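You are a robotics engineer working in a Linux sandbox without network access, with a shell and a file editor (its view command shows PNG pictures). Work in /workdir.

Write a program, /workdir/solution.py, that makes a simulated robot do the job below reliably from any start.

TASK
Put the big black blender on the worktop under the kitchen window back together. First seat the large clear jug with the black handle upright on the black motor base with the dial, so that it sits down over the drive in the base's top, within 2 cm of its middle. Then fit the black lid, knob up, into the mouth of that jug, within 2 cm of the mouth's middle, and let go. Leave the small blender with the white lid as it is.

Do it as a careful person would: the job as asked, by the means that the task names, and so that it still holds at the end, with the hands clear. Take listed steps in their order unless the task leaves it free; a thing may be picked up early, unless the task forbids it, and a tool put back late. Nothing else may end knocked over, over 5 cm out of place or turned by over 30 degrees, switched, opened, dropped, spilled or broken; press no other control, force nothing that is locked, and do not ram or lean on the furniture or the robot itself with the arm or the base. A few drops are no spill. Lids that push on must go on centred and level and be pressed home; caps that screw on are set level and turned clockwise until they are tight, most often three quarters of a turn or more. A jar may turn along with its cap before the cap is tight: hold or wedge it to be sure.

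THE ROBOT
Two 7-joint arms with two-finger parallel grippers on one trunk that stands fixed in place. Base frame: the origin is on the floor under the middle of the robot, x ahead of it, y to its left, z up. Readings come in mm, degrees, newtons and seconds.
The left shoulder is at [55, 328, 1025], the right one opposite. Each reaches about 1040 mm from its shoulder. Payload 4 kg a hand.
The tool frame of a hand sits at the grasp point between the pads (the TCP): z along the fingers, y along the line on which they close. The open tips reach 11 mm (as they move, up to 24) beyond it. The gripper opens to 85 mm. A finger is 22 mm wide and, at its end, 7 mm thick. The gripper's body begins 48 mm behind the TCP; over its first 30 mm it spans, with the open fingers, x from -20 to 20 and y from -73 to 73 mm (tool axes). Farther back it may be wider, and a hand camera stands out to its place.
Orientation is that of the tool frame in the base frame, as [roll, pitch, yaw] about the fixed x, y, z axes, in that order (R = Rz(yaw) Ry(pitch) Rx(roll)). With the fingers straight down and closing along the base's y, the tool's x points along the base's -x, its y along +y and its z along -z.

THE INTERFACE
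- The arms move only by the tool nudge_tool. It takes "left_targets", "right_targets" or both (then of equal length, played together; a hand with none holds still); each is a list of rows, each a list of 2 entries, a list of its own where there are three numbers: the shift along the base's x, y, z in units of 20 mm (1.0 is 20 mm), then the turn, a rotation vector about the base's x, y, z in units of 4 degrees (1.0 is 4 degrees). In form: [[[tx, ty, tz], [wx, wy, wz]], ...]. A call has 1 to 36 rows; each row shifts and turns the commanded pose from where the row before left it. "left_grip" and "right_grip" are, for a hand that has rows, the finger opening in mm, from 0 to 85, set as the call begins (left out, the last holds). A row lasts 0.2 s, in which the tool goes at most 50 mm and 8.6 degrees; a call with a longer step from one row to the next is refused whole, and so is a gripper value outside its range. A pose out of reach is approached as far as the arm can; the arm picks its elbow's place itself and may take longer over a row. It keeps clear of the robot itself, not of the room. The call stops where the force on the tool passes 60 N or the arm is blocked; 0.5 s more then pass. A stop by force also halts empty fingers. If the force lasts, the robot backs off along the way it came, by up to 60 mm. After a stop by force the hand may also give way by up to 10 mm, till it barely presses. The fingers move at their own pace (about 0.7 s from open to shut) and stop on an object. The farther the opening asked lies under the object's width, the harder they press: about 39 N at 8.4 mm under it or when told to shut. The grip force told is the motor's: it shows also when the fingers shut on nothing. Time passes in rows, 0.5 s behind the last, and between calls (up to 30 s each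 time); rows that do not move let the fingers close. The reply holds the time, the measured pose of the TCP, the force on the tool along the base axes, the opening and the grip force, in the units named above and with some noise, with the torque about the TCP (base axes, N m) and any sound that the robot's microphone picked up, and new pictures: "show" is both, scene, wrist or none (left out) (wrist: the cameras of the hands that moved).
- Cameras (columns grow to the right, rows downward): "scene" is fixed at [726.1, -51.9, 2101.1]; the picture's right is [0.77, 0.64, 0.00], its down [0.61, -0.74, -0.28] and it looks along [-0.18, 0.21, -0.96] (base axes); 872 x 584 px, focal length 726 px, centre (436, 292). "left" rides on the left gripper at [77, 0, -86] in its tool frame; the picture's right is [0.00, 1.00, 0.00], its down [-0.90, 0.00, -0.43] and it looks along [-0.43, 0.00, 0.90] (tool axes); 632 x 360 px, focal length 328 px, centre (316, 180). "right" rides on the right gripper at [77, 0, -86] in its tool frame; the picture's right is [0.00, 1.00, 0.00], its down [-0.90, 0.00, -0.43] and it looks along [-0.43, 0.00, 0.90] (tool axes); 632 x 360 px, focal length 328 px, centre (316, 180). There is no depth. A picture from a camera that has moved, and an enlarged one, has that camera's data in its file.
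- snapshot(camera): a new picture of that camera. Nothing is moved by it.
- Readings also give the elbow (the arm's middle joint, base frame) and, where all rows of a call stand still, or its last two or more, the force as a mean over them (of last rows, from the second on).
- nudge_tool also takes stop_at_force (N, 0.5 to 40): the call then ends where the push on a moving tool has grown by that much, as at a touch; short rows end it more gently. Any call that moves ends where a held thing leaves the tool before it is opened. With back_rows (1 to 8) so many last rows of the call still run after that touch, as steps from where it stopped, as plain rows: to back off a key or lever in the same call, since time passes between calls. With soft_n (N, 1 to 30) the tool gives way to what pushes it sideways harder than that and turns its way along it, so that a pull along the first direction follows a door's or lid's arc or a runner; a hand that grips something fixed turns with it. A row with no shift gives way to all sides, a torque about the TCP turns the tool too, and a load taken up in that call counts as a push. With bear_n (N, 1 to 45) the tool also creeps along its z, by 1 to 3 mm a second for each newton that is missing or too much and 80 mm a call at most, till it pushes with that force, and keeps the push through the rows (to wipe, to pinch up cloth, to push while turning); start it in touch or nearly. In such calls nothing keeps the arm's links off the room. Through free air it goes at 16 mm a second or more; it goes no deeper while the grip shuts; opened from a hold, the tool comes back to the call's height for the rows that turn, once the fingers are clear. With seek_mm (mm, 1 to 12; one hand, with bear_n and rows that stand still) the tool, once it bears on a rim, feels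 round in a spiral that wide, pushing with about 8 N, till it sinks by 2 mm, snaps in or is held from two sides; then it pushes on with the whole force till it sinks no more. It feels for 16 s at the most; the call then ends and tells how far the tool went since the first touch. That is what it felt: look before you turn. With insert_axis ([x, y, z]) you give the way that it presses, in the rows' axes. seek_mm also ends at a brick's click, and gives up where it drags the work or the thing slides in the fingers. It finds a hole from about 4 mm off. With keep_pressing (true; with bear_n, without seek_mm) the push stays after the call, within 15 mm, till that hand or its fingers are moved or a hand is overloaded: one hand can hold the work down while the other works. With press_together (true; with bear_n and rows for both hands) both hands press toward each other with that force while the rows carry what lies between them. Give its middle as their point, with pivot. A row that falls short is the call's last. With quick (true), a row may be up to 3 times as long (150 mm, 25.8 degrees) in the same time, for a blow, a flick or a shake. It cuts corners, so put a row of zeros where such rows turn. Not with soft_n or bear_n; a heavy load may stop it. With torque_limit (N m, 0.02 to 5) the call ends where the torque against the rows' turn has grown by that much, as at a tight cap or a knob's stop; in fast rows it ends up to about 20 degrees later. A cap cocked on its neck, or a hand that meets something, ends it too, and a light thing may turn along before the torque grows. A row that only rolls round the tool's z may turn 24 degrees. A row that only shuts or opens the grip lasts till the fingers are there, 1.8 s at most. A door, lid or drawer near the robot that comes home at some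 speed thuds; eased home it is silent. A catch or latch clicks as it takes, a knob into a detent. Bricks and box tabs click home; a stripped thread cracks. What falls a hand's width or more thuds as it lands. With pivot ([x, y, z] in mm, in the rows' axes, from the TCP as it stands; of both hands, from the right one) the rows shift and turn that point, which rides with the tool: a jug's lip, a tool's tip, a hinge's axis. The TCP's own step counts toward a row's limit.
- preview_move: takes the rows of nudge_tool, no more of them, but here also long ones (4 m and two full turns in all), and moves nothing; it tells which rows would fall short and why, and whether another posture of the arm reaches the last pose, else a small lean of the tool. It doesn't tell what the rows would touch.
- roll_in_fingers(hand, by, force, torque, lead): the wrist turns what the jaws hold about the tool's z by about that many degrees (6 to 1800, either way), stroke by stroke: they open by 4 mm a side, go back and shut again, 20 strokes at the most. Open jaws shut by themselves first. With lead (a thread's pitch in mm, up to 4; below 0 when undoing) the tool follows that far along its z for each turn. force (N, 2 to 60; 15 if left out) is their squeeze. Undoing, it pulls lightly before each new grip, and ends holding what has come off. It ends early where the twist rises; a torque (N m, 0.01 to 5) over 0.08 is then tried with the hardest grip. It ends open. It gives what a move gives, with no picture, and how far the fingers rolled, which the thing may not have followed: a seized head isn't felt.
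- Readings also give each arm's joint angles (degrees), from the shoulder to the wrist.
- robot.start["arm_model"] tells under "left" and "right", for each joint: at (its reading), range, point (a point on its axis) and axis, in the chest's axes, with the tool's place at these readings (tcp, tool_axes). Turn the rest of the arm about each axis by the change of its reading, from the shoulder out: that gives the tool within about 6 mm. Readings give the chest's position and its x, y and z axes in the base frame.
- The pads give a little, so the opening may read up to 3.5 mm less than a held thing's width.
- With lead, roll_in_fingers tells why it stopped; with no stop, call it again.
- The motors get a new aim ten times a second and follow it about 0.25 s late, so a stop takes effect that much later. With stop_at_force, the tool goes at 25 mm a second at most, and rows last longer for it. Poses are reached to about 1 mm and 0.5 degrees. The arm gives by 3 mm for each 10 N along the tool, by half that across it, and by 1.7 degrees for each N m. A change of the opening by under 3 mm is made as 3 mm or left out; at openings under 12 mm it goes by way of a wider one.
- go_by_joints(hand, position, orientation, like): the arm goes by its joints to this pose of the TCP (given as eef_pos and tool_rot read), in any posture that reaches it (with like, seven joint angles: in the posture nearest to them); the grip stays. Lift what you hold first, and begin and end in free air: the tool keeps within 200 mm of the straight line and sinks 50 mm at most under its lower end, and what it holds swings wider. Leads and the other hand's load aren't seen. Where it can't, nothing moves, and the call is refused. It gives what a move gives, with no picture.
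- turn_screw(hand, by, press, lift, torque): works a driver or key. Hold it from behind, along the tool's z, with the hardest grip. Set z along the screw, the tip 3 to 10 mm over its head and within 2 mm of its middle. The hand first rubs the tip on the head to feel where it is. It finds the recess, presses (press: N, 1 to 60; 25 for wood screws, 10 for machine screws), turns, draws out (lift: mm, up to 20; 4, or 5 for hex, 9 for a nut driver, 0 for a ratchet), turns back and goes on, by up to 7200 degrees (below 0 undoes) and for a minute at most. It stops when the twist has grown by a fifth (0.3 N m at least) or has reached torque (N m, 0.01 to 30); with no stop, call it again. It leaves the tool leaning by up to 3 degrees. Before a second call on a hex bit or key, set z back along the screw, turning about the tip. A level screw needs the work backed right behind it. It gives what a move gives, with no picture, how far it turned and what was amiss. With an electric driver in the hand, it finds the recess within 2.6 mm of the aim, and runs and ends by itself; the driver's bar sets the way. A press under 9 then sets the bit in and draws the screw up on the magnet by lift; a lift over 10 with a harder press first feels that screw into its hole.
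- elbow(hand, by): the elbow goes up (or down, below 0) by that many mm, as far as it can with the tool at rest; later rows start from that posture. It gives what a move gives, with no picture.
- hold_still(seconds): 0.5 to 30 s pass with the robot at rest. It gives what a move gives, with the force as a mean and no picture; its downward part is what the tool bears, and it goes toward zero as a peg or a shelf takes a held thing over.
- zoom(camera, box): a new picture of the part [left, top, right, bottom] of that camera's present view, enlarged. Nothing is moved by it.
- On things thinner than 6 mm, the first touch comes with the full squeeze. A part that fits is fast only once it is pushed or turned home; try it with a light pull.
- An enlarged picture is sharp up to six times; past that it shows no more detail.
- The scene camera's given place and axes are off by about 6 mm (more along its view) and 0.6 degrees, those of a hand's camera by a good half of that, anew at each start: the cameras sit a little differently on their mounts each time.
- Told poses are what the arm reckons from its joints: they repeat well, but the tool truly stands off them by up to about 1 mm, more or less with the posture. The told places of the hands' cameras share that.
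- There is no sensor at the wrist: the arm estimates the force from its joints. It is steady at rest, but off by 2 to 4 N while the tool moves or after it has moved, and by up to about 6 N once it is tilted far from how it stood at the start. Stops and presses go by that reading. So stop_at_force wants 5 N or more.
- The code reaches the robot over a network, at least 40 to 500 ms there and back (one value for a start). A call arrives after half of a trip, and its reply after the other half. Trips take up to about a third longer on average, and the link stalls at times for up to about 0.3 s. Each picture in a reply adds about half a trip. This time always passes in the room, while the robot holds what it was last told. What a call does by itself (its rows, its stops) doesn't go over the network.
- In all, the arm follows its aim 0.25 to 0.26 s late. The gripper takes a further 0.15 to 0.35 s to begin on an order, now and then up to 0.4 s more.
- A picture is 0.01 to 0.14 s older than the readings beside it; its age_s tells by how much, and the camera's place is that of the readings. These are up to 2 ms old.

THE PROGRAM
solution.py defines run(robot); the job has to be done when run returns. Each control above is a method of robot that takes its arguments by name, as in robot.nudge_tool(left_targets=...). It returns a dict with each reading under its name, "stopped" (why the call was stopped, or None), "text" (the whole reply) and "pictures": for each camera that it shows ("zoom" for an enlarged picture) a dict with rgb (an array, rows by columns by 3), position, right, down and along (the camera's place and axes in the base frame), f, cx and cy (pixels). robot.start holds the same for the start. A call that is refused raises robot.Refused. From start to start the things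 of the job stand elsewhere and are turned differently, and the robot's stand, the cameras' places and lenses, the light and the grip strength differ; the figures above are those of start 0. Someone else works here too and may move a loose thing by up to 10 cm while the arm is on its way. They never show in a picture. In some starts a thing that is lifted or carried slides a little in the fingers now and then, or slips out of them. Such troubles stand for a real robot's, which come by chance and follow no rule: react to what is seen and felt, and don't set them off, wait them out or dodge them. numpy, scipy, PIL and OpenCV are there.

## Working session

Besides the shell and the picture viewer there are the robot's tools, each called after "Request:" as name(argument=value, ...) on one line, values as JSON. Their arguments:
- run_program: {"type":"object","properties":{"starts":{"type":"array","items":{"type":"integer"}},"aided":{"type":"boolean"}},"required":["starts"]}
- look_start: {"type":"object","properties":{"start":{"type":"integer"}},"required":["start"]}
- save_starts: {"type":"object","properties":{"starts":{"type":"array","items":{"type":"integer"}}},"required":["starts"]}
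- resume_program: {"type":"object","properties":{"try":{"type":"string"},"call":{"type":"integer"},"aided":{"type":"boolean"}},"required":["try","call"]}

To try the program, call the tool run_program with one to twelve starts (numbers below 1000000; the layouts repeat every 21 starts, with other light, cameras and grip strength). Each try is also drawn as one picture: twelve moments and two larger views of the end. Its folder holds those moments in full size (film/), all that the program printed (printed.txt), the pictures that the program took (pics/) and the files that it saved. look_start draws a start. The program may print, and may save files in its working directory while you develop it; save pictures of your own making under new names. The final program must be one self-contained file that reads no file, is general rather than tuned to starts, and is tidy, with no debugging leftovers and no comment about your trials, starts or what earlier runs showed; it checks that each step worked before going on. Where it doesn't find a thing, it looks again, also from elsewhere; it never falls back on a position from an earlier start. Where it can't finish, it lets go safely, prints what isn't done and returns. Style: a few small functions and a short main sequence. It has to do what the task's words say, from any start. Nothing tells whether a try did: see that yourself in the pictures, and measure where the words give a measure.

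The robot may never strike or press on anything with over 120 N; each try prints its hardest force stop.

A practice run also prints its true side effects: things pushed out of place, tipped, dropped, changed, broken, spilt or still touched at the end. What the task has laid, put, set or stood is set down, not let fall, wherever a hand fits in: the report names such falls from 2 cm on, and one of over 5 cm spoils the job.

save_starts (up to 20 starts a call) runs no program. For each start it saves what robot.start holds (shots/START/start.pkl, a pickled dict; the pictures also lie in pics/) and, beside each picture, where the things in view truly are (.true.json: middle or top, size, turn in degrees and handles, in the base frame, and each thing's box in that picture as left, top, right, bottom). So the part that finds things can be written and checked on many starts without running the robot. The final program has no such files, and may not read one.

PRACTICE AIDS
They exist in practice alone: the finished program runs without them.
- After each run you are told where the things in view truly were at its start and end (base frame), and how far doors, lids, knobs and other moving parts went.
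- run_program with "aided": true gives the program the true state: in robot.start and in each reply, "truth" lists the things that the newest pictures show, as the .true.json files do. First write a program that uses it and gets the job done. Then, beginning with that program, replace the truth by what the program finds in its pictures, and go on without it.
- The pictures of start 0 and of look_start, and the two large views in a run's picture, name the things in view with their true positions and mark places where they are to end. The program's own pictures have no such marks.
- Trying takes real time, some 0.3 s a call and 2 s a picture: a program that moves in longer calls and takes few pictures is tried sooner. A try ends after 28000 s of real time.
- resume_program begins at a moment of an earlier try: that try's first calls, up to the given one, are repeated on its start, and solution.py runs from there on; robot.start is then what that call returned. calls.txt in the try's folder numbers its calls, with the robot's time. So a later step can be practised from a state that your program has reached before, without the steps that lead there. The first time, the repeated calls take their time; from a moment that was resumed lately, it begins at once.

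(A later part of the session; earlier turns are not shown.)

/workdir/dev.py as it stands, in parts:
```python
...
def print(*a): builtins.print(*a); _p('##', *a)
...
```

Request:
run_program(starts=[110,111,112,113,114,115,116,117,118,119,120,127])

```text
start 110: the program ran to its end; ended at 236 s after 110 calls; force stops 0; side effects: none; picture: runs/046_start110/film.png
truly, at the start (base frame, mm): blender jug middle [548.0, -105.0, 1043.0], turned -90.0 degrees; jug blender base top [830.0, 425.0, 1080.0], turned -90.0 degrees; blender lid middle [566.0, 333.0, 946.0], turned -68.0 degrees; jug blender jug mouth top [548.0, -78.0, 1152.0], turned -90.0 degrees; dishwasher tablet middle [401.0, 572.0, 937.0], turned 1.0 degrees; dishwasher tablet dish middle [418.0, 586.0, 935.0], turned 0.0 degrees; jug blender paddle middle [548.0, -78.0, 943.0], turned to 0.0 degrees (shut 0.0, open 360.0); jug blender speed dial middle [728.0, 425.0, 985.0], turned to 0.0 degrees (shut 0.0, open 120.0); blender cup middle [760.0, 250.0, 1138.0], turned -90.0 degrees; cup lid middle [760.0, 250.0, 1213.0], turned -90.0 degrees; personal blender middle [760.0, 250.0, 1004.0], turned -90.0 degrees; strawberry middle [626.0, 644.0, 944.0], turned -88.0 degrees; air fryer heat dial middle [707.0, -45.0, 1189.0], turned to 0.0 degrees (shut 0.0, open 210.0)
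truly, at the end (base frame, mm): blender jug middle [830.0, 398.0, 1198.0], turned -90.0 degrees; jug blender base top [830.0, 425.0, 1080.0], turned -90.0 degrees; blender lid middle [827.0, 423.0, 1328.0], turned -90.0 degrees; jug blender jug mouth top [831.0, 426.0, 1307.0], turned -90.0 degrees; dishwasher tablet middle [401.0, 572.0, 937.0], turned 1.0 degrees
truly, parts that move: jug blender paddle turns from 0 (shut) to 360 (open) degrees: 0 at the start, 0 to 0 on the way, 0 at the end; jug blender speed dial turns from 0 (shut) to 120 (open) degrees: 0 at the start, 0 to 0 on the way, 0 at the end; air fryer heat dial turns from 0 (shut) to 210 (open) degrees: 0 at the start, 0 to 0 on the way, 0 at the end; air fryer left start button slides from 0 (shut) to 2 (open) mm: -0 at the start, -0 to -0 on the way, -0 at the end; air fryer right start button slides from 0 (shut) to 2 (open) mm: -0 at the start, -0 to -0 on the way, -0 at the end; air fryer right basket slides from 0 (shut) to 200 (open) mm: 0 at the start, 0 to 0 on the way, 0 at the end; air fryer left basket slides from 0 (shut) to 200 (open) mm: 0 at the start, 0 to 0 on the way, 0 at the end; kitchen top drawer slides from 0 (shut) to 390 (open) mm: 0 at the start, 0 to 0 on the way, 0 at the end
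The jug is seated on its base and the lid is in its mouth.

start 111: the program ran to its end; ended at 237 s after 110 calls; force stops 0; side effects: none; picture: runs/046_start111/film.png
truly, at the start (base frame, mm): blender jug middle [567.0, -89.0, 1043.0], turned -90.0 degrees; jug blender base top [830.0, 425.0, 1080.0], turned -90.0 degrees; blender lid middle [566.0, 214.0, 946.0], turned -118.0 degrees; jug blender jug mouth top [567.0, -62.0, 1152.0], turned -90.0 degrees; dishwasher tablet middle [401.0, 572.0, 937.0], turned 1.0 degrees; dishwasher tablet dish middle [418.0, 586.0, 935.0], turned 0.0 degrees; personal blender mix button middle [708.0, 250.0, 1000.0], slid to -0.0 (shut 0.0, open 2.0); air fryer right start button middle [714.0, -170.0, 1189.0], slid to -0.0 (shut 0.0, open 2.0); jug blender paddle middle [567.0, -62.0, 943.0], turned to 0.0 degrees (shut 0.0, open 360.0); jug blender speed dial middle [728.0, 425.0, 985.0], turned to 0.0 degrees (shut 0.0, open 120.0); blender cup middle [760.0, 250.0, 1138.0], turned -90.0 degrees; cup lid middle [760.0, 250.0, 1213.0], turned -90.0 degrees; personal blender middle [760.0, 250.0, 1004.0], turned -90.0 degrees; air fryer left start button middle [714.0, 80.0, 1189.0], slid to -0.0 (shut 0.0, open 2.0); strawberry middle [626.0, 644.0, 944.0], turned -88.0 degrees; air fryer heat dial middle [707.0, -45.0, 1189.0], turned to 0.0 degrees (shut 0.0, open 210.0)
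truly, at the end (base frame, mm): blender jug middle [830.0, 397.0, 1198.0], turned -90.0 degrees; jug blender base top [830.0, 425.0, 1080.0], turned -90.0 degrees; blender lid middle [826.0, 423.0, 1328.0], turned -89.0 degrees; jug blender jug mouth top [830.0, 425.0, 1307.0], turned -90.0 degrees; dishwasher tablet middle [401.0, 572.0, 937.0], turned 1.0 degrees
truly, parts that move: personal blender mix button slides from 0 (shut) to 2 (open) mm: -0 at the start, -0 to -0 on the way, -0 at the end; air fryer right start button slides from 0 (shut) to 2 (open) mm: -0 at the start, -0 to -0 on the way, -0 at the end; jug blender paddle turns from 0 (shut) to 360 (open) degrees: 0 at the start, 0 to 0 on the way, 0 at the end; jug blender speed dial turns from 0 (shut) to 120 (open) degrees: 0 at the start, 0 to 0 on the way, 0 at the end; air fryer left start button slides from 0 (shut) to 2 (open) mm: -0 at the start, -0 to -0 on the way, -0 at the end; air fryer heat dial turns from 0 (shut) to 210 (open) degrees: 0 at the start, 0 to 0 on the way, 0 at the end; air fryer right basket slides from 0 (shut) to 200 (open) mm: 0 at the start, 0 to 0 on the way, 0 at the end; air fryer left basket slides from 0 (shut) to 200 (open) mm: 0 at the start, 0 to 0 on the way, 0 at the end
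The jug is seated on its base and the lid is in its mouth.

start 112: the program ran to its end; ended at 269 s after 138 calls; force stops 0; side effects: none; picture: runs/046_start112/film.png
truly, at the start (base frame, mm): blender jug middle [454.0, 132.0, 1043.0], turned -90.0 degrees; jug blender base top [680.0, 425.0, 1080.0], turned -90.0 degrees; blender lid middle [473.0, 445.0, 946.0], turned 68.0 degrees; jug blender jug mouth top [454.0, 159.0, 1152.0], turned -90.0 degrees; personal blender mix button middle [558.0, 250.0, 1000.0], slid to -0.0 (shut 0.0, open 2.0); blender cup middle [610.0, 250.0, 1138.0], turned -90.0 degrees; personal blender paddle middle [610.0, 250.0, 1093.0], turned to 0.0 degrees (shut 0.0, open 360.0); cup lid middle [610.0, 250.0, 1213.0], turned -90.0 degrees; jug blender speed dial middle [578.0, 425.0, 985.0], turned to 0.0 degrees (shut 0.0, open 120.0); jug blender paddle middle [454.0, 159.0, 943.0], turned to 0.0 degrees (shut 0.0, open 360.0); personal blender middle [610.0, 250.0, 1004.0], turned -90.0 degrees; air fryer left start button middle [564.0, 80.0, 1189.0], slid to -0.0 (shut 0.0, open 2.0); dishwasher tablet dish middle [268.0, 586.0, 935.0], turned 0.0 degrees; jug blender middle [680.0, 425.0, 1006.0], turned -90.0 degrees; air fryer heat dial middle [557.0, -45.0, 1189.0], turned to 0.0 degrees (shut 0.0, open 210.0); air fryer right basket middle [651.0, -141.0, 1002.0], slid to 0.0 (shut 0.0, open 200.0)
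truly, at the end (base frame, mm): blender jug middle [680.0, 396.0, 1198.0], turned -89.0 degrees; jug blender base top [680.0, 425.0, 1080.0], turned -90.0 degrees; blender lid middle [680.0, 424.0, 1328.0], turned -1.0 degrees; jug blender jug mouth top [679.0, 424.0, 1307.0], turned -89.0 degrees; cup lid middle [610.0, 250.0, 1213.0], turned -90.0 degrees; blender cup middle [610.0, 250.0, 1138.0], turned -90.0 degrees; personal blender paddle middle [610.0, 250.0, 1093.0], turned to 0.0 degrees (shut 0.0, open 360.0); air fryer left start button middle [564.0, 80.0, 1189.0], slid to -0.0 (shut 0.0, open 2.0); paper towel roll middle [620.0, -600.0, 1073.0], turned -90.0 degrees; personal blender mix button middle [558.0, 250.0, 1000.0], slid to -0.0 (shut 0.0, open 2.0); jug blender paddle middle [679.0, 424.0, 1098.0], turned to -0.0 degrees (shut 0.0, open 360.0); jug blender speed dial middle [578.0, 425.0, 985.0], turned to 0.0 degrees (shut 0.0, open 120.0); air fryer right start button middle [564.0, -170.0, 1189.0], slid to -0.0 (shut 0.0, open 2.0); corner bowl cupboard door middle [322.0, 624.0, 1701.0], turned to 0.0 degrees (shut 0.0, open 105.0); dishwasher tablet middle [251.0, 572.0, 937.0], turned 1.0 degrees
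truly, parts that move: personal blender mix button slides from 0 (shut) to 2 (open) mm: -0 at the start, -0 to -0 on the way, -0 at the end; personal blender paddle turns from 0 (shut) to 360 (open) degrees: 0 at the start, 0 to 0 on the way, 0 at the end; jug blender speed dial turns from 0 (shut) to 120 (open) degrees: 0 at the start, 0 to 0 on the way, 0 at the end; jug blender paddle turns from 0 (shut) to 360 (open) degrees: 0 at the start, 0 to 0 on the way, -0 at the end; air fryer left start button slides from 0 (shut) to 2 (open) mm: -0 at the start, -0 to -0 on the way, -0 at the end; air fryer heat dial turns from 0 (shut) to 210 (open) degrees: 0 at the start, 0 to 0 on the way, 0 at the end; air fryer right basket slides from 0 (shut) to 200 (open) mm: 0 at the start, 0 to 0 on the way, 0 at the end; corner bowl cupboard door turns from 0 (shut) to 105 (open) degrees: 0 at the start, 0 to 0 on the way, 0 at the end
Trying again: the lid had to be turned first.
The jug is seated on its base and the lid is in its mouth.

start 113: the program ran to its end; ended at 255 s after 110 calls; force stops 0; side effects: none; picture: runs/046_start113/film.png
truly, at the start (base frame, mm): blender jug middle [488.0, -74.0, 1043.0], turned -90.0 degrees; jug blender base top [730.0, 425.0, 1080.0], turned -90.0 degrees; blender lid middle [492.0, 445.0, 946.0], turned 118.0 degrees; jug blender jug mouth top [488.0, -47.0, 1152.0], turned -90.0 degrees; blender cup middle [660.0, 250.0, 1138.0], turned -90.0 degrees; personal blender mix button middle [608.0, 250.0, 1000.0], slid to -0.0 (shut 0.0, open 2.0); cup lid middle [660.0, 250.0, 1213.0], turned -90.0 degrees; jug blender speed dial middle [628.0, 425.0, 985.0], turned to 0.0 degrees (shut 0.0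, open 120.0); personal blender middle [660.0, 250.0, 1004.0], turned -90.0 degrees; jug blender middle [730.0, 425.0, 1006.0], turned -90.0 degrees; air fryer left start button middle [614.0, 80.0, 1189.0], slid to -0.0 (shut 0.0, open 2.0); air fryer right start button middle [614.0, -170.0, 1189.0], slid to -0.0 (shut 0.0, open 2.0); strawberry middle [526.0, 644.0, 944.0], turned -88.0 degrees; jug blender paddle middle [488.0, -47.0, 943.0], turned to 0.0 degrees (shut 0.0, open 360.0); dishwasher tablet middle [301.0, 572.0, 937.0], turned 1.0 degrees; strawberry middle [567.0, 643.0, 944.0], turned -93.0 degrees
truly, at the end (base frame, mm): blender jug middle [731.0, 397.0, 1198.0], turned -90.0 degrees; jug blender base top [730.0, 425.0, 1080.0], turned -90.0 degrees; blender lid middle [730.0, 426.0, 1328.0], turned 89.0 degrees; jug blender jug mouth top [731.0, 425.0, 1307.0], turned -90.0 degrees; cup lid middle [660.0, 250.0, 1213.0], turned -90.0 degrees; blender cup middle [660.0, 250.0, 1138.0], turned -90.0 degrees; personal blender paddle middle [660.0, 250.0, 1093.0], turned to 0.0 degrees (shut 0.0, open 360.0); air fryer left start button middle [614.0, 80.0, 1189.0], slid to -0.0 (shut 0.0, open 2.0); dishwasher tablet middle [301.0, 572.0, 937.0], turned 1.0 degrees; corner bowl cupboard door middle [372.0, 624.0, 1701.0], turned to 0.0 degrees (shut 0.0, open 105.0); dishwasher tablet dish middle [318.0, 586.0, 935.0], turned 0.0 degrees
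truly, parts that move: personal blender mix button slides from 0 (shut) to 2 (open) mm: -0 at the start, -0 to -0 on the way, -0 at the end; jug blender speed dial turns from 0 (shut) to 120 (open) degrees: 0 at the start, 0 to 0 on the way, 0 at the end; air fryer left start button slides from 0 (shut) to 2 (open) mm: -0 at the start, -0 to -0 on the way, -0 at the end; air fryer right start button slides from 0 (shut) to 2 (open) mm: -0 at the start, -0 to -0 on the way, -0 at the end; jug blender paddle turns from 0 (shut) to 360 (open) degrees: 0 at the start, 0 to 0 on the way, -0 at the end; air fryer heat dial turns from 0 (shut) to 210 (open) degrees: 0 at the start, 0 to 0 on the way, 0 at the end; air fryer right basket slides from 0 (shut) to 200 (open) mm: 0 at the start, 0 to 0 on the way, 0 at the end; corner bowl cupboard door turns from 0 (shut) to 105 (open) degrees: 0 at the start, 0 to 0 on the way, 0 at the end
The jug is seated on its base and the lid is in its mouth.

start 114: the program ran to its end; ended at 253 s after 109 calls; force stops 0; side effects: none; picture: runs/046_start114/film.png
truly, at the start (base frame, mm): blender jug middle [476.0, 42.0, 1043.0], turned -90.0 degrees; jug blender base top [730.0, 475.0, 1080.0], turned -90.0 degrees; blender lid middle [545.0, 466.0, 946.0], turned -96.0 degrees; jug blender jug mouth top [476.0, 69.0, 1152.0], turned -90.0 degrees; personal blender mix button middle [608.0, 300.0, 1000.0], slid to -0.0 (shut 0.0, open 2.0); blender cup middle [660.0, 300.0, 1138.0], turned -90.0 degrees; personal blender paddle middle [660.0, 300.0, 1093.0], turned to 0.0 degrees (shut 0.0, open 360.0); cup lid middle [660.0, 300.0, 1213.0], turned -90.0 degrees; personal blender middle [660.0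, 300.0, 1004.0], turned -90.0 degrees; air fryer left start button middle [614.0, 130.0, 1189.0], slid to -0.0 (shut 0.0, open 2.0); jug blender speed dial middle [628.0, 475.0, 985.0], turned to 0.0 degrees (shut 0.0, open 120.0); air fryer right start button middle [614.0, -120.0, 1189.0], slid to -0.0 (shut 0.0, open 2.0); jug blender paddle middle [476.0, 69.0, 943.0], turned to 0.0 degrees (shut 0.0, open 360.0); dishwasher tablet dish middle [318.0, 636.0, 935.0], turned 0.0 degrees; paper towel roll middle [670.0, -550.0, 1073.0], turned -90.0 degrees; jug blender middle [730.0, 475.0, 1006.0], turned -90.0 degrees
truly, at the end (base frame, mm): blender jug middle [731.0, 447.0, 1198.0], turned -91.0 degrees; jug blender base top [730.0, 475.0, 1080.0], turned -90.0 degrees; blender lid middle [726.0, 472.0, 1328.0], turned -88.0 degrees; jug blender jug mouth top [731.0, 474.0, 1307.0], turned -91.0 degrees; cup lid middle [660.0, 300.0, 1213.0], turned -90.0 degrees; blender cup middle [660.0, 300.0, 1138.0], turned -90.0 degrees; air fryer left start button middle [614.0, 130.0, 1189.0], slid to -0.0 (shut 0.0, open 2.0); personal blender paddle middle [660.0, 300.0, 1093.0], turned to 0.0 degrees (shut 0.0, open 360.0); personal blender mix button middle [608.0, 300.0, 1000.0], slid to -0.0 (shut 0.0, open 2.0); paper towel roll middle [670.0, -550.0, 1073.0], turned -90.0 degrees
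truly, parts that move: personal blender mix button slides from 0 (shut) to 2 (open) mm: -0 at the start, -0 to -0 on the way, -0 at the end; personal blender paddle turns from 0 (shut) to 360 (open) degrees: 0 at the start, 0 to 0 on the way, 0 at the end; air fryer left start button slides from 0 (shut) to 2 (open) mm: -0 at the start, -0 to -0 on the way, -0 at the end; jug blender speed dial turns from 0 (shut) to 120 (open) degrees: 0 at the start, 0 to 0 on the way, 0 at the end; air fryer right start button slides from 0 (shut) to 2 (open) mm: -0 at the start, -0 to -0 on the way, -0 at the end; jug blender paddle turns from 0 (shut) to 360 (open) degrees: 0 at the start, 0 to 0 on the way, -0 at the end; air fryer heat dial turns from 0 (shut) to 210 (open) degrees: 0 at the start, 0 to 0 on the way, 0 at the end; air fryer right basket slides from 0 (shut) to 200 (open) mm: 0 at the start, 0 to 0 on the way, 0 at the end
The jug is seated on its base and the lid is in its mouth.

start 115: the program ran to its end; ended at 303 s after 135 calls; force stops 0; side effects: none; picture: runs/046_start115/film.png
truly, at the start (base frame, mm): blender jug middle [516.0, 148.0, 1043.0], turned -90.0 degrees; jug blender base top [730.0, 425.0, 1080.0], turned -90.0 degrees; blender lid middle [508.0, 449.0, 946.0], turned 128.0 degrees; jug blender jug mouth top [516.0, 175.0, 1152.0], turned -90.0 degrees; personal blender mix button middle [608.0, 250.0, 1000.0], slid to -0.0 (shut 0.0, open 2.0); jug blender paddle middle [516.0, 175.0, 943.0], turned to 0.0 degrees (shut 0.0, open 360.0); jug blender speed dial middle [628.0, 425.0, 985.0], turned to 0.0 degrees (shut 0.0, open 120.0); cup lid middle [660.0, 250.0, 1213.0], turned -90.0 degrees;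 dishwasher tablet middle [301.0, 572.0, 937.0], turned 1.0 degrees; dishwasher tablet dish middle [318.0, 586.0, 935.0], turned 0.0 degrees; personal blender middle [660.0, 250.0, 1004.0], turned -90.0 degrees; air fryer left start button middle [614.0, 80.0, 1189.0], slid to -0.0 (shut 0.0, open 2.0); air fryer heat dial middle [607.0, -45.0, 1189.0], turned to 0.0 degrees (shut 0.0, open 210.0); jug blender middle [730.0, 425.0, 1006.0], turned -90.0 degrees; strawberry middle [526.0, 644.0, 944.0], turned -88.0 degrees; air fryer right basket middle [701.0, -141.0, 1002.0], slid to 0.0 (shut 0.0, open 200.0)
truly, at the end (base frame, mm): blender jug middle [729.0, 400.0, 1198.0], turned -91.0 degrees; jug blender base top [730.0, 425.0, 1080.0], turned -90.0 degrees; blender lid middle [729.0, 428.0, 1328.0], turned 89.0 degrees; jug blender jug mouth top [730.0, 427.0, 1307.0], turned -91.0 degrees; cup lid middle [660.0, 250.0, 1213.0], turned -90.0 degrees; blender cup middle [660.0, 250.0, 1138.0], turned -90.0 degrees; air fryer left start button middle [614.0, 80.0, 1189.0], slid to -0.0 (shut 0.0, open 2.0); dishwasher tablet middle [301.0, 572.0, 937.0], turned 1.0 degrees; corner bowl cupboard door middle [372.0, 624.0, 1701.0], turned to 0.0 degrees (shut 0.0, open 105.0); dishwasher tablet dish middle [318.0, 586.0, 935.0], turned 0.0 degrees
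truly, parts that move: personal blender mix button slides from 0 (shut) to 2 (open) mm: -0 at the start, -0 to -0 on the way, -0 at the end; jug blender paddle turns from 0 (shut) to 360 (open) degrees: 0 at the start, -0.2 to 0 on the way, -0.2 at the end; jug blender speed dial turns from 0 (shut) to 120 (open) degrees: 0 at the start, 0 to 0 on the way, 0 at the end; air fryer left start button slides from 0 (shut) to 2 (open) mm: -0 at the start, -0 to -0 on the way, -0 at the end; air fryer heat dial turns from 0 (shut) to 210 (open) degrees: 0 at the start, 0 to 0 on the way, 0 at the end; air fryer right basket slides from 0 (shut) to 200 (open) mm: 0 at the start, 0 to 0 on the way, 0 at the end; corner bowl cupboard door turns from 0 (shut) to 105 (open) degrees: 0 at the start, 0 to 0 on the way, 0 at the end; personal blender paddle turns from 0 (shut) to 360 (open) degrees: 0 at the start, 0 to 0 on the way, 0 at the end
Trying again: the left hand stopped in row 5 (left hand): the held thing left the tool; the commanded pose is now the measured one.
The jug is seated on its base and the lid is in its mouth.

start 116: the program ran to its end; ended at 223 s after 108 calls; force stops 0; side effects: none; picture: runs/046_start116/film.png
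truly, at the start (base frame, mm): blender jug middle [517.0, 31.0, 1043.0], turned -90.0 degrees; jug blender base top [730.0, 525.0, 1080.0], turned -90.0 degrees; blender lid middle [472.0, 504.0, 946.0], turned -166.0 degrees; jug blender jug mouth top [517.0, 58.0, 1152.0], turned -90.0 degrees; blender cup middle [660.0, 350.0, 1138.0], turned -90.0 degrees; cup lid middle [660.0, 350.0, 1213.0], turned -90.0 degrees; personal blender middle [660.0, 350.0, 1004.0], turned -90.0 degrees; paper towel roll middle [670.0, -500.0, 1073.0], turned -90.0 degrees; jug blender speed dial middle [628.0, 525.0, 985.0], turned to 0.0 degrees (shut 0.0, open 120.0); jug blender paddle middle [517.0, 58.0, 943.0], turned to 0.0 degrees (shut 0.0, open 360.0); air fryer heat dial middle [607.0, 55.0, 1189.0], turned to 0.0 degrees (shut 0.0, open 210.0); paper towel stand middle [670.0, -500.0, 1082.0], turned -90.0 degrees; dishwasher tablet middle [301.0, 672.0, 937.0], turned 1.0 degrees; air fryer left basket middle [701.0, 151.0, 1002.0], slid to 0.0 (shut 0.0, open 200.0); dishwasher tablet dish middle [318.0, 686.0, 935.0], turned 0.0 degrees; utensil holder middle [760.0, -310.0, 1010.0], turned -100.0 degrees
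truly, at the end (base frame, mm): blender jug middle [730.0, 499.0, 1198.0], turned -89.0 degrees; jug blender base top [730.0, 525.0, 1080.0], turned -90.0 degrees; blender lid middle [729.0, 529.0, 1328.0], turned -179.0 degrees; jug blender jug mouth top [730.0, 526.0, 1307.0], turned -89.0 degrees; cup lid middle [660.0, 350.0, 1213.0], turned -90.0 degrees; blender cup middle [660.0, 350.0, 1138.0], turned -90.0 degrees; paper towel roll middle [670.0, -500.0, 1073.0], turned -90.0 degrees; air fryer heat dial middle [607.0, 55.0, 1189.0], turned to 0.0 degrees (shut 0.0, open 210.0)
truly, parts that move: jug blender speed dial turns from 0 (shut) to 120 (open) degrees: 0 at the start, 0 to 0 on the way, 0 at the end; jug blender paddle turns from 0 (shut) to 360 (open) degrees: 0 at the start, 0 to 0 on the way, 0 at the end; air fryer heat dial turns from 0 (shut) to 210 (open) degrees: 0 at the start, 0 to 0 on the way, 0 at the end; air fryer left basket slides from 0 (shut) to 200 (open) mm: 0 at the start, 0 to 0 on the way, 0 at the end; air fryer left start button slides from 0 (shut) to 2 (open) mm: -0 at the start, -0 to -0 on the way, -0 at the end; personal blender paddle turns from 0 (shut) to 360 (open) degrees: 0 at the start, 0 to 0 on the way, 0 at the end; personal blender mix button slides from 0 (shut) to 2 (open) mm: -0 at the start, -0 to -0 on the way, -0 at the end; air fryer right start button slides from 0 (shut) to 2 (open) mm: -0 at the start, -0 to -0 on the way, -0 at the end
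The jug is seated on its base and the lid is in its mouth.

start 117: the program ran to its end; ended at 237 s after 108 calls; force stops 0; side effects: none; picture: runs/046_start117/film.png
truly, at the start (base frame, mm): blender jug middle [509.0, 163.0, 1043.0], turned -90.0 degrees; jug blender base top [780.0, 425.0, 1080.0], turned -90.0 degrees; blender lid middle [536.0, 425.0, 946.0], turned -172.0 degrees; jug blender jug mouth top [509.0, 190.0, 1152.0], turned -90.0 degrees; jug blender paddle middle [509.0, 190.0, 943.0], turned to 0.0 degrees (shut 0.0, open 360.0); dishwasher tablet middle [351.0, 572.0, 937.0], turned 1.0 degrees; dishwasher tablet dish middle [368.0, 586.0, 935.0], turned 0.0 degrees; jug blender speed dial middle [678.0, 425.0, 985.0], turned to 0.0 degrees (shut 0.0, open 120.0); cup lid middle [710.0, 250.0, 1213.0], turned -90.0 degrees; personal blender middle [710.0, 250.0, 1004.0], turned -90.0 degrees; air fryer heat dial middle [657.0, -45.0, 1189.0], turned to 0.0 degrees (shut 0.0, open 210.0); strawberry middle [576.0, 644.0, 944.0], turned -88.0 degrees; strawberry middle [617.0, 643.0, 944.0], turned -93.0 degrees; jug blender middle [780.0, 425.0, 1006.0], turned -90.0 degrees; paper towel roll middle [720.0, -600.0, 1073.0], turned -90.0 degrees; strawberry dish middle [600.0, 660.0, 936.0], turned -90.0 degrees
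truly, at the end (base frame, mm): blender jug middle [779.0, 398.0, 1198.0], turned -91.0 degrees; blender lid middle [779.0, 428.0, 1328.0], turned 180.0 degrees; jug blender jug mouth top [779.0, 425.0, 1307.0], turned -91.0 degrees; cup lid middle [710.0, 250.0, 1213.0], turned -90.0 degrees; dishwasher tablet middle [351.0, 572.0, 937.0], turned 1.0 degrees
truly, parts that move: jug blender paddle turns from 0 (shut) to 360 (open) degrees: 0 at the start, 0 to 0 on the way, 0 at the end; jug blender speed dial turns from 0 (shut) to 120 (open) degrees: 0 at the start, 0 to 0 on the way, 0 at the end; air fryer heat dial turns from 0 (shut) to 210 (open) degrees: 0 at the start, 0 to 0 on the way, 0 at the end; air fryer right basket slides from 0 (shut) to 200 (open) mm: 0 at the start, 0 to 0 on the way, 0 at the end; air fryer left start button slides from 0 (shut) to 2 (open) mm: -0 at the start, -0 to -0 on the way, -0 at the end; personal blender paddle turns from 0 (shut) to 360 (open) degrees: 0 at the start, 0 to 0 on the way, 0 at the end; personal blender mix button slides from 0 (shut) to 2 (open) mm: -0 at the start, -0 to -0 on the way, -0 at the end; air fryer left basket slides from 0 (shut) to 200 (open) mm: 0 at the start, 0 to 0 on the way, 0 at the end
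The jug is seated on its base and the lid is in its mouth.

start 118: the program ran to its end; ended at 308 s after 126 calls; force stops 0; side effects: none; picture: runs/046_start118/film.png
truly, at the start (base frame, mm): blender jug middle [546.0, 125.0, 1043.0], turned -90.0 degrees; jug blender base top [780.0, 425.0, 1080.0], turned -90.0 degrees; blender lid middle [545.0, 467.0, 946.0], turned -36.0 degrees; jug blender jug mouth top [546.0, 152.0, 1152.0], turned -90.0 degrees; dishwasher tablet middle [351.0, 572.0, 937.0], turned 1.0 degrees; jug blender paddle middle [546.0, 152.0, 943.0], turned to 0.0 degrees (shut 0.0, open 360.0); dishwasher tablet dish middle [368.0, 586.0, 935.0], turned 0.0 degrees; personal blender mix button middle [658.0, 250.0, 1000.0], slid to -0.0 (shut 0.0, open 2.0); blender cup middle [710.0, 250.0, 1138.0], turned -90.0 degrees; jug blender speed dial middle [678.0, 425.0, 985.0], turned to 0.0 degrees (shut 0.0, open 120.0); personal blender paddle middle [710.0, 250.0, 1093.0], turned to 0.0 degrees (shut 0.0, open 360.0); cup lid middle [710.0, 250.0, 1213.0], turned -90.0 degrees; personal blender middle [710.0, 250.0, 1004.0], turned -90.0 degrees; air fryer left start button middle [664.0, 80.0, 1189.0], slid to -0.0 (shut 0.0, open 2.0); air fryer heat dial middle [657.0, -45.0, 1189.0], turned to 0.0 degrees (shut 0.0, open 210.0); strawberry middle [576.0, 644.0, 944.0], turned -88.0 degrees
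truly, at the end (base frame, mm): blender jug middle [781.0, 397.0, 1198.0], turned -90.0 degrees; jug blender base top [780.0, 425.0, 1080.0], turned -90.0 degrees; blender lid middle [777.0, 422.0, 1328.0], turned -88.0 degrees; jug blender jug mouth top [781.0, 425.0, 1307.0], turned -90.0 degrees; cup lid middle [710.0, 250.0, 1213.0], turned -90.0 degrees; dishwasher tablet middle [351.0, 572.0, 937.0], turned 1.0 degrees
truly, parts that move: jug blender paddle turns from 0 (shut) to 360 (open) degrees: 0 at the start, -0.6 to 0 on the way, -0.6 at the end; personal blender mix button slides from 0 (shut) to 2 (open) mm: -0 at the start, -0 to -0 on the way, -0 at the end; jug blender speed dial turns from 0 (shut) to 120 (open) degrees: 0 at the start, 0 to 0 on the way, 0 at the end; personal blender paddle turns from 0 (shut) to 360 (open) degrees: 0 at the start, 0 to 0 on the way, 0 at the end; air fryer left start button slides from 0 (shut) to 2 (open) mm: -0 at the start, -0 to -0 on the way, -0 at the end; air fryer heat dial turns from 0 (shut) to 210 (open) degrees: 0 at the start, 0 to 0 on the way, 0 at the end; air fryer right basket slides from 0 (shut) to 200 (open) mm: 0 at the start, 0 to 0 on the way, 0 at the end; air fryer left basket slides from 0 (shut) to 200 (open) mm: 0 at the start, 0 to 0 on the way, 0 at the end
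Trying again: the jug is not where it was expected.
The jug is seated on its base and the lid is in its mouth.

start 119: the program ran to its end; ended at 259 s after 133 calls; force stops 0; side effects: none; picture: runs/046_start119/film.png
truly, at the start (base frame, mm): blender jug middle [474.0, -103.0, 1043.0], turned -90.0 degrees; jug blender base top [730.0, 425.0, 1080.0], turned -90.0 degrees; blender lid middle [481.0, 346.0, 946.0], turned 51.0 degrees; jug blender jug mouth top [474.0, -76.0, 1152.0], turned -90.0 degrees; personal blender mix button middle [608.0, 250.0, 1000.0], slid to -0.0 (shut 0.0, open 2.0); air fryer right start button middle [614.0, -170.0, 1189.0], slid to -0.0 (shut 0.0, open 2.0); blender cup middle [660.0, 250.0, 1138.0], turned -90.0 degrees; jug blender speed dial middle [628.0, 425.0, 985.0], turned to 0.0 degrees (shut 0.0, open 120.0); cup lid middle [660.0, 250.0, 1213.0], turned -90.0 degrees; dishwasher tablet middle [301.0, 572.0, 937.0], turned 1.0 degrees; dishwasher tablet dish middle [318.0, 586.0, 935.0], turned 0.0 degrees; personal blender middle [660.0, 250.0, 1004.0], turned -90.0 degrees; jug blender paddle middle [474.0, -76.0, 943.0], turned to 0.0 degrees (shut 0.0, open 360.0); air fryer left start button middle [614.0, 80.0, 1189.0], slid to -0.0 (shut 0.0, open 2.0); air fryer heat dial middle [607.0, -45.0, 1189.0], turned to 0.0 degrees (shut 0.0, open 210.0); jug blender middle [730.0, 425.0, 1006.0], turned -90.0 degrees
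truly, at the end (base frame, mm): blender jug middle [730.0, 400.0, 1198.0], turned -90.0 degrees; jug blender base top [730.0, 425.0, 1080.0], turned -90.0 degrees; blender lid middle [730.0, 428.0, 1328.0], turned -1.0 degrees; jug blender jug mouth top [730.0, 427.0, 1307.0], turned -90.0 degrees; cup lid middle [660.0, 250.0, 1213.0], turned -90.0 degrees; blender cup middle [660.0, 250.0, 1138.0], turned -90.0 degrees; air fryer left start button middle [614.0, 80.0, 1189.0], slid to -0.0 (shut 0.0, open 2.0); dishwasher tablet middle [301.0, 572.0, 937.0], turned 1.0 degrees; corner bowl cupboard door middle [372.0, 624.0, 1701.0], turned to 0.0 degrees (shut 0.0, open 105.0); dishwasher tablet dish middle [318.0, 586.0, 935.0], turned 0.0 degrees
truly, parts that move: personal blender mix button slides from 0 (shut) to 2 (open) mm: -0 at the start, -0 to -0 on the way, -0 at the end; air fryer right start button slides from 0 (shut) to 2 (open) mm: -0 at the start, -0 to -0 on the way, -0 at the end; jug blender speed dial turns from 0 (shut) to 120 (open) degrees: 0 at the start, 0 to 0 on the way, 0 at the end; jug blender paddle turns from 0 (shut) to 360 (open) degrees: 0 at the start, -0.1 to 0 on the way, -0.1 at the end; air fryer left start button slides from 0 (shut) to 2 (open) mm: -0 at the start, -0 to -0 on the way, -0 at the end; air fryer heat dial turns from 0 (shut) to 210 (open) degrees: 0 at the start, 0 to 0 on the way, 0 at the end; air fryer right basket slides from 0 (shut) to 200 (open) mm: 0 at the start, 0 to 0 on the way, 0 at the end; corner bowl cupboard door turns from 0 (shut) to 105 (open) degrees: 0 at the start, 0 to 0 on the way, 0 at the end
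Trying again: the left hand stopped in row 1 (left hand): the held thing left the tool; the commanded pose is now the measured one.
The jug is seated on its base and the lid is in its mouth.

start 120: the program ran to its end; ended at 259 s after 108 calls; force stops 0; side effects: none; picture: runs/046_start120/film.png
truly, at the start (base frame, mm): blender jug middle [553.0, -61.0, 1043.0], turned -90.0 degrees; jug blender base top [830.0, 425.0, 1080.0], turned -90.0 degrees; blender lid middle [596.0, 420.0, 946.0], turned 110.0 degrees; jug blender jug mouth top [553.0, -34.0, 1152.0], turned -90.0 degrees; dishwasher tablet middle [401.0, 572.0, 937.0], turned 1.0 degrees; dishwasher tablet dish middle [418.0, 586.0, 935.0], turned 0.0 degrees; personal blender mix button middle [708.0, 250.0, 1000.0], slid to -0.0 (shut 0.0, open 2.0); air fryer right start button middle [714.0, -170.0, 1189.0], slid to -0.0 (shut 0.0, open 2.0); jug blender speed dial middle [728.0, 425.0, 985.0], turned to 0.0 degrees (shut 0.0, open 120.0); blender cup middle [760.0, 250.0, 1138.0], turned -90.0 degrees; jug blender paddle middle [553.0, -34.0, 943.0], turned to 0.0 degrees (shut 0.0, open 360.0); cup lid middle [760.0, 250.0, 1213.0], turned -90.0 degrees; personal blender middle [760.0, 250.0, 1004.0], turned -90.0 degrees; air fryer left start button middle [714.0, 80.0, 1189.0], slid to -0.0 (shut 0.0, open 2.0); strawberry middle [626.0, 644.0, 944.0], turned -88.0 degrees; air fryer heat dial middle [707.0, -45.0, 1189.0], turned to 0.0 degrees (shut 0.0, open 210.0)
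truly, at the end (base frame, mm): blender jug middle [826.0, 401.0, 1198.0], turned -92.0 degrees; jug blender base top [830.0, 425.0, 1080.0], turned -90.0 degrees; blender lid middle [822.0, 427.0, 1328.0], turned 92.0 degrees; jug blender jug mouth top [827.0, 429.0, 1307.0], turned -92.0 degrees; dishwasher tablet middle [401.0, 572.0, 937.0], turned 1.0 degrees
truly, parts that move: personal blender mix button slides from 0 (shut) to 2 (open) mm: -0 at the start, -0 to -0 on the way, -0 at the end; air fryer right start button slides from 0 (shut) to 2 (open) mm: -0 at the start, -0 to -0 on the way, -0 at the end; jug blender speed dial turns from 0 (shut) to 120 (open) degrees: 0 at the start, 0 to 0 on the way, 0 at the end; jug blender paddle turns from 0 (shut) to 360 (open) degrees: 0 at the start, 0 to 0.1 on the way, -0 at the end; air fryer left start button slides from 0 (shut) to 2 (open) mm: -0 at the start, -0 to -0 on the way, -0 at the end; air fryer heat dial turns from 0 (shut) to 210 (open) degrees: 0 at the start, 0 to 0 on the way, 0 at the end; air fryer right basket slides from 0 (shut) to 200 (open) mm: 0 at the start, 0 to 0 on the way, 0 at the end; air fryer left basket slides from 0 (shut) to 200 (open) mm: 0 at the start, 0 to 0 on the way, 0 at the end
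The jug is seated on its base and the lid is in its mouth.

start 127: the program ran to its end; ended at 246 s after 109 calls; force stops 0; side effects: none; picture: runs/046_start127/film.png
truly, at the start (base frame, mm): blender jug middle [564.0, 248.0, 1043.0], turned -90.0 degrees; jug blender base top [780.0, 475.0, 1080.0], turned -90.0 degrees; blender lid middle [591.0, 467.0, 946.0], turned -6.0 degrees; jug blender jug mouth top [564.0, 275.0, 1152.0], turned -90.0 degrees; jug blender paddle middle [564.0, 275.0, 943.0], turned to 0.0 degrees (shut 0.0, open 360.0); personal blender mix button middle [658.0, 300.0, 1000.0], slid to -0.0 (shut 0.0, open 2.0); blender cup middle [710.0, 300.0, 1138.0], turned -90.0 degrees; dishwasher tablet middle [351.0, 622.0, 937.0], turned 1.0 degrees; cup lid middle [710.0, 300.0, 1213.0], turned -90.0 degrees; dishwasher tablet dish middle [368.0, 636.0, 935.0], turned 0.0 degrees; air fryer left start button middle [664.0, 130.0, 1189.0], slid to -0.0 (shut 0.0, open 2.0); personal blender middle [710.0, 300.0, 1004.0], turned -90.0 degrees; jug blender speed dial middle [678.0, 475.0, 985.0], turned to 0.0 degrees (shut 0.0, open 120.0); paper towel roll middle [720.0, -550.0, 1073.0], turned -90.0 degrees; air fryer heat dial middle [657.0, 5.0, 1189.0], turned to 0.0 degrees (shut 0.0, open 210.0); paper towel stand middle [720.0, -550.0, 1082.0], turned -90.0 degrees
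truly, at the end (base frame, mm): blender jug middle [780.0, 449.0, 1198.0], turned -90.0 degrees; jug blender base top [780.0, 475.0, 1080.0], turned -90.0 degrees; blender lid middle [777.0, 473.0, 1328.0], turned 0.0 degrees; jug blender jug mouth top [780.0, 477.0, 1307.0], turned -90.0 degrees; cup lid middle [710.0, 300.0, 1213.0], turned -90.0 degrees; air fryer left start button middle [664.0, 130.0, 1189.0], slid to -0.0 (shut 0.0, open 2.0); blender cup middle [710.0, 300.0, 1138.0], turned -90.0 degrees
truly, parts that move: jug blender paddle turns from 0 (shut) to 360 (open) degrees: 0 at the start, 0 to 1.1 on the way, 1.1 at the end; personal blender mix button slides from 0 (shut) to 2 (open) mm: -0 at the start, -0 to -0 on the way, -0 at the end; air fryer left start button slides from 0 (shut) to 2 (open) mm: -0 at the start, -0 to -0 on the way, -0 at the end; jug blender speed dial turns from 0 (shut) to 120 (open) degrees: 0 at the start, 0 to 0 on the way, 0 at the end; air fryer heat dial turns from 0 (shut) to 210 (open) degrees: 0 at the start, 0 to 0 on the way, 0 at the end; personal blender paddle turns from 0 (shut) to 360 (open) degrees: 0 at the start, 0 to 0 on the way, 0 at the end; air fryer left basket slides from 0 (shut) to 200 (open) mm: 0 at the start, 0 to 0 on the way, 0 at the end; air fryer right basket slides from 0 (shut) to 200 (open) mm: 0 at the start, 0 to 0 on the way, 0 at the end
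The jug is seated on its base and the lid is in its mouth.
```

View /workdir/runs/046_start119/film.png

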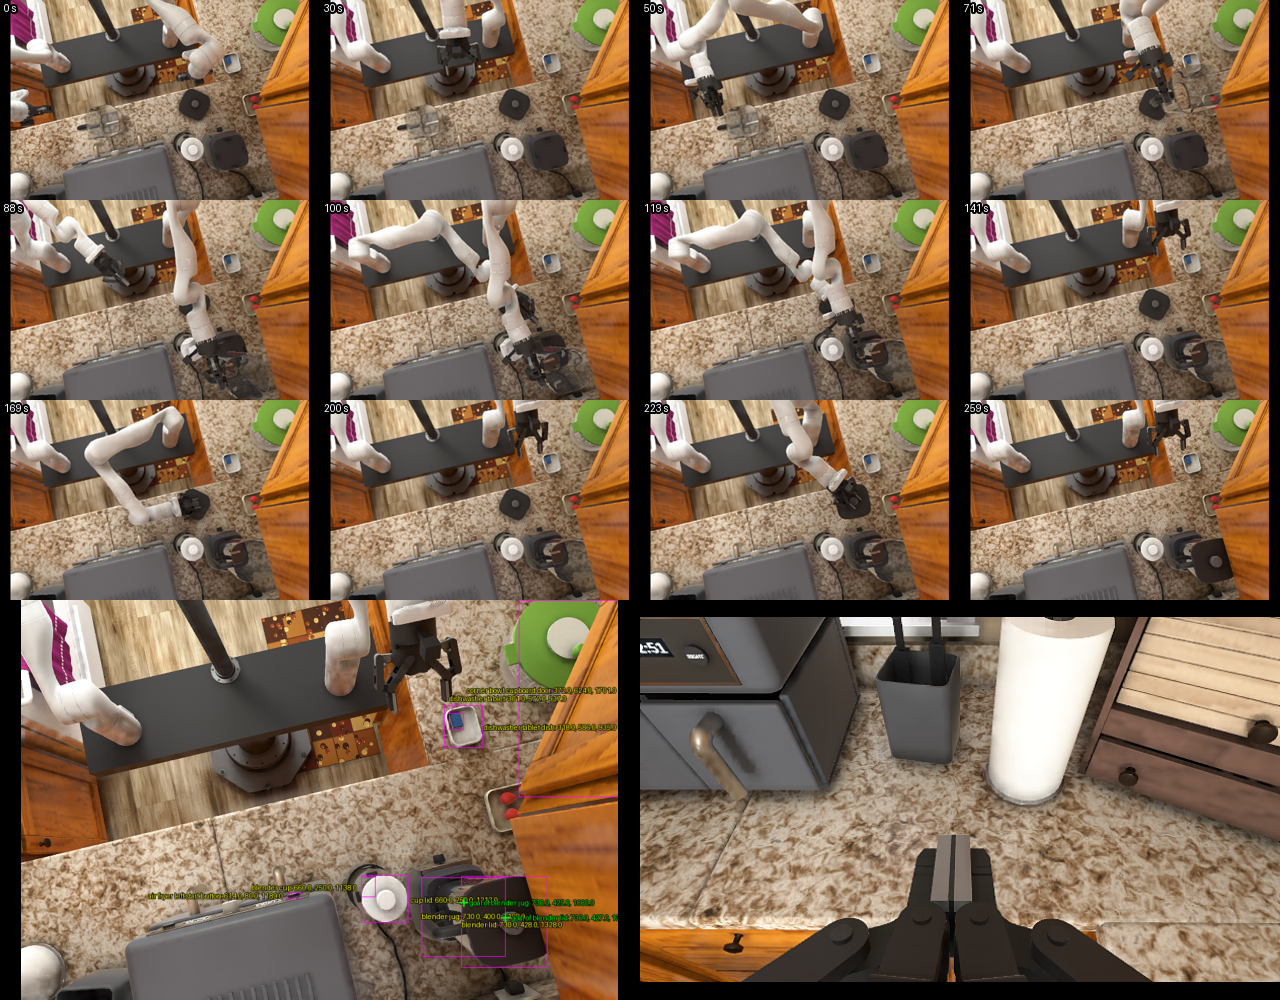

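```bash
cd /workdir && cat trace.py | head -20; for s in 115 119; do echo == $s; python3 trace.py 046_start$s 2>/dev/null | tail -22 | cut -c1-110; done
```

```text
"""tool poses at each picture of an unaided try"""
import sys,glob,json,numpy as np
from scipy.spatial.transform import Rotation
np.set_printoptions(precision=0,suppress=True,linewidth=200)
d=sys.argv[1]; lo,hi=int(sys.argv[2]),int(sys.argv[3])
T={int(l.split()[0]):l.split()[1] for l in open(d+'/calls.txt')}
M=np.array([[0,1,0],[-0.9,0,-0.43],[-0.43,0,0.9]]).T; M=Rotation.from_matrix(M).as_matrix()
for f in sorted(glob.glob(d+'/pics/*.json')):
    n=f.split('/')[-1]; k=int(n.split('_')[0])
    if not lo<=k<=hi or 'scene' in n: continue
    c=json.load(open(f)); R=np.array([c['right'],c['down'],c['along']]).T@M.T; p=np.array(c['position'])-R@[77,0,-86]
    z=R[:,2]; print(n[:-5],T.get(k),p,'az %.0f down %.0f'%(np.degrees(np.arctan2(z[1],z[0])),-np.degrees(np.arcsin(z[2]))))
== 115
== 119
```

```bash
cd /workdir && for s in 115 119; do echo == $s; python3 trace.py runs/046_start$s 0 200 | grep left | cut -c1-70 | sed -n '11,25p' | awk '{$2="";print}' | tr -s ' '; done; python3 - <<'EOF'
import re
for s in (118,):
    print(open(f'/workdir/runs/046_start{s}/printed.txt').read()[:300])
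EOF
python3 trace.py runs/046_start118 0 200 | grep left | sed -n '3,14p' | awk '{$2="";print}' | tr -s ' '
```

```text
== 115
039_left [ 518. 88. 1136.] az 4 down -2
091_left [ 578. 320. 1370.] az 35 down 22
094_left [ 329. 380. 1330.] az 0 down 32
097_left [ 499. 399. 1119.] az 79 down 28
100_left [ 503. 422. 1045.] az 79 down 28
102_left [507. 444. 992.] az 79 down 28
104_left [507. 444. 964.] az 80 down 28
109_left [507. 444. 985.] az 80 down 28
123_left [ 580. 319. 1371.] az 35 down 22
125_left [ 330. 380. 1329.] az 0 down 32
129_left [ 494. 399. 1118.] az 75 down 28
131_left [ 499. 422. 1046.] az 75 down 28
133_left [505. 444. 992.] az 76 down 28
136_left [505. 444. 963.] az 76 down 28
140_left [505. 444. 983.] az 76 down 28
== 119
034_left [ 477. -161. 1138.] az 5 down -1
085_left [ 581. 317. 1369.] az 36 down 22
088_left [ 331. 380. 1329.] az 0 down 32
092_left [ 480. 303. 1116.] az 91 down 28
094_left [ 480. 323. 1045.] az 91 down 28
096_left [479. 344. 991.] az 91 down 28
098_left [480. 345. 964.] az 91 down 28
115_left [ 580. 318. 1368.] az 36 down 22
117_left [ 330. 380. 1329.] az -0 down 32
121_left [ 480. 304. 1118.] az 92 down 28
123_left [ 479. 324. 1045.] az 92 down 28
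125_left [479. 346. 991.] az 92 down 28
128_left [479. 346. 963.] az 92 down 28
132_left [479. 346. 983.] az 92 down 28
134_left [ 479. 346. 1114.] az 92 down 28
Trying again: the jug is not where it was expected.
The jug is seated on its base and the lid is in its mouth.

014_left [ 330. 381. 1330.] az 0 down 32
017_left [ 340. 131. 1320.] az -8 down 40
022_left [ 403. 39. 1249.] az 11 down 21
025_left [ 424. 46. 1198.] az 9 down 16
028_left [ 449. 51. 1156.] az 8 down 11
038_left [ 330. 381. 1330.] az 0 down 32
041_left [ 340. 131. 1320.] az -8 down 40
046_left [ 363. 99. 1250.] az 8 down 21
049_left [ 387. 104. 1199.] az 6 down 16
052_left [ 409. 109. 1156.] az 5 down 11
055_left [ 438. 112. 1142.] az 3 down 5
057_left [ 465. 115. 1138.] az 2 down -1/workdir/trace.py:12: RuntimeWarning: invalid value encountered in arcsin
  z=R[:,2]; print(n[:-5],T.get(k),p,'az %.0f down %.0f'%(np.degrees(np.arctan2(z[1],z[0])),-np.degrees(np.arcsin(z[2]))))
/workdir/trace.py:12: RuntimeWarning: invalid value encountered in arcsin
  z=R[:,2]; print(n[:-5],T.get(k),p,'az %.0f down %.0f'%(np.degrees(np.arctan2(z[1],z[0])),-np.degrees(np.arcsin(z[2]))))
/workdir/trace.py:12: RuntimeWarning: invalid value encountered in arcsin
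  z=R[:,2]; print(n[:-5],T.get(k),p,'az %.0f down %.0f'%(np.degrees(np.arctan2(z[1],z[0])),-np.degrees(np.arcsin(z[2]))))
```

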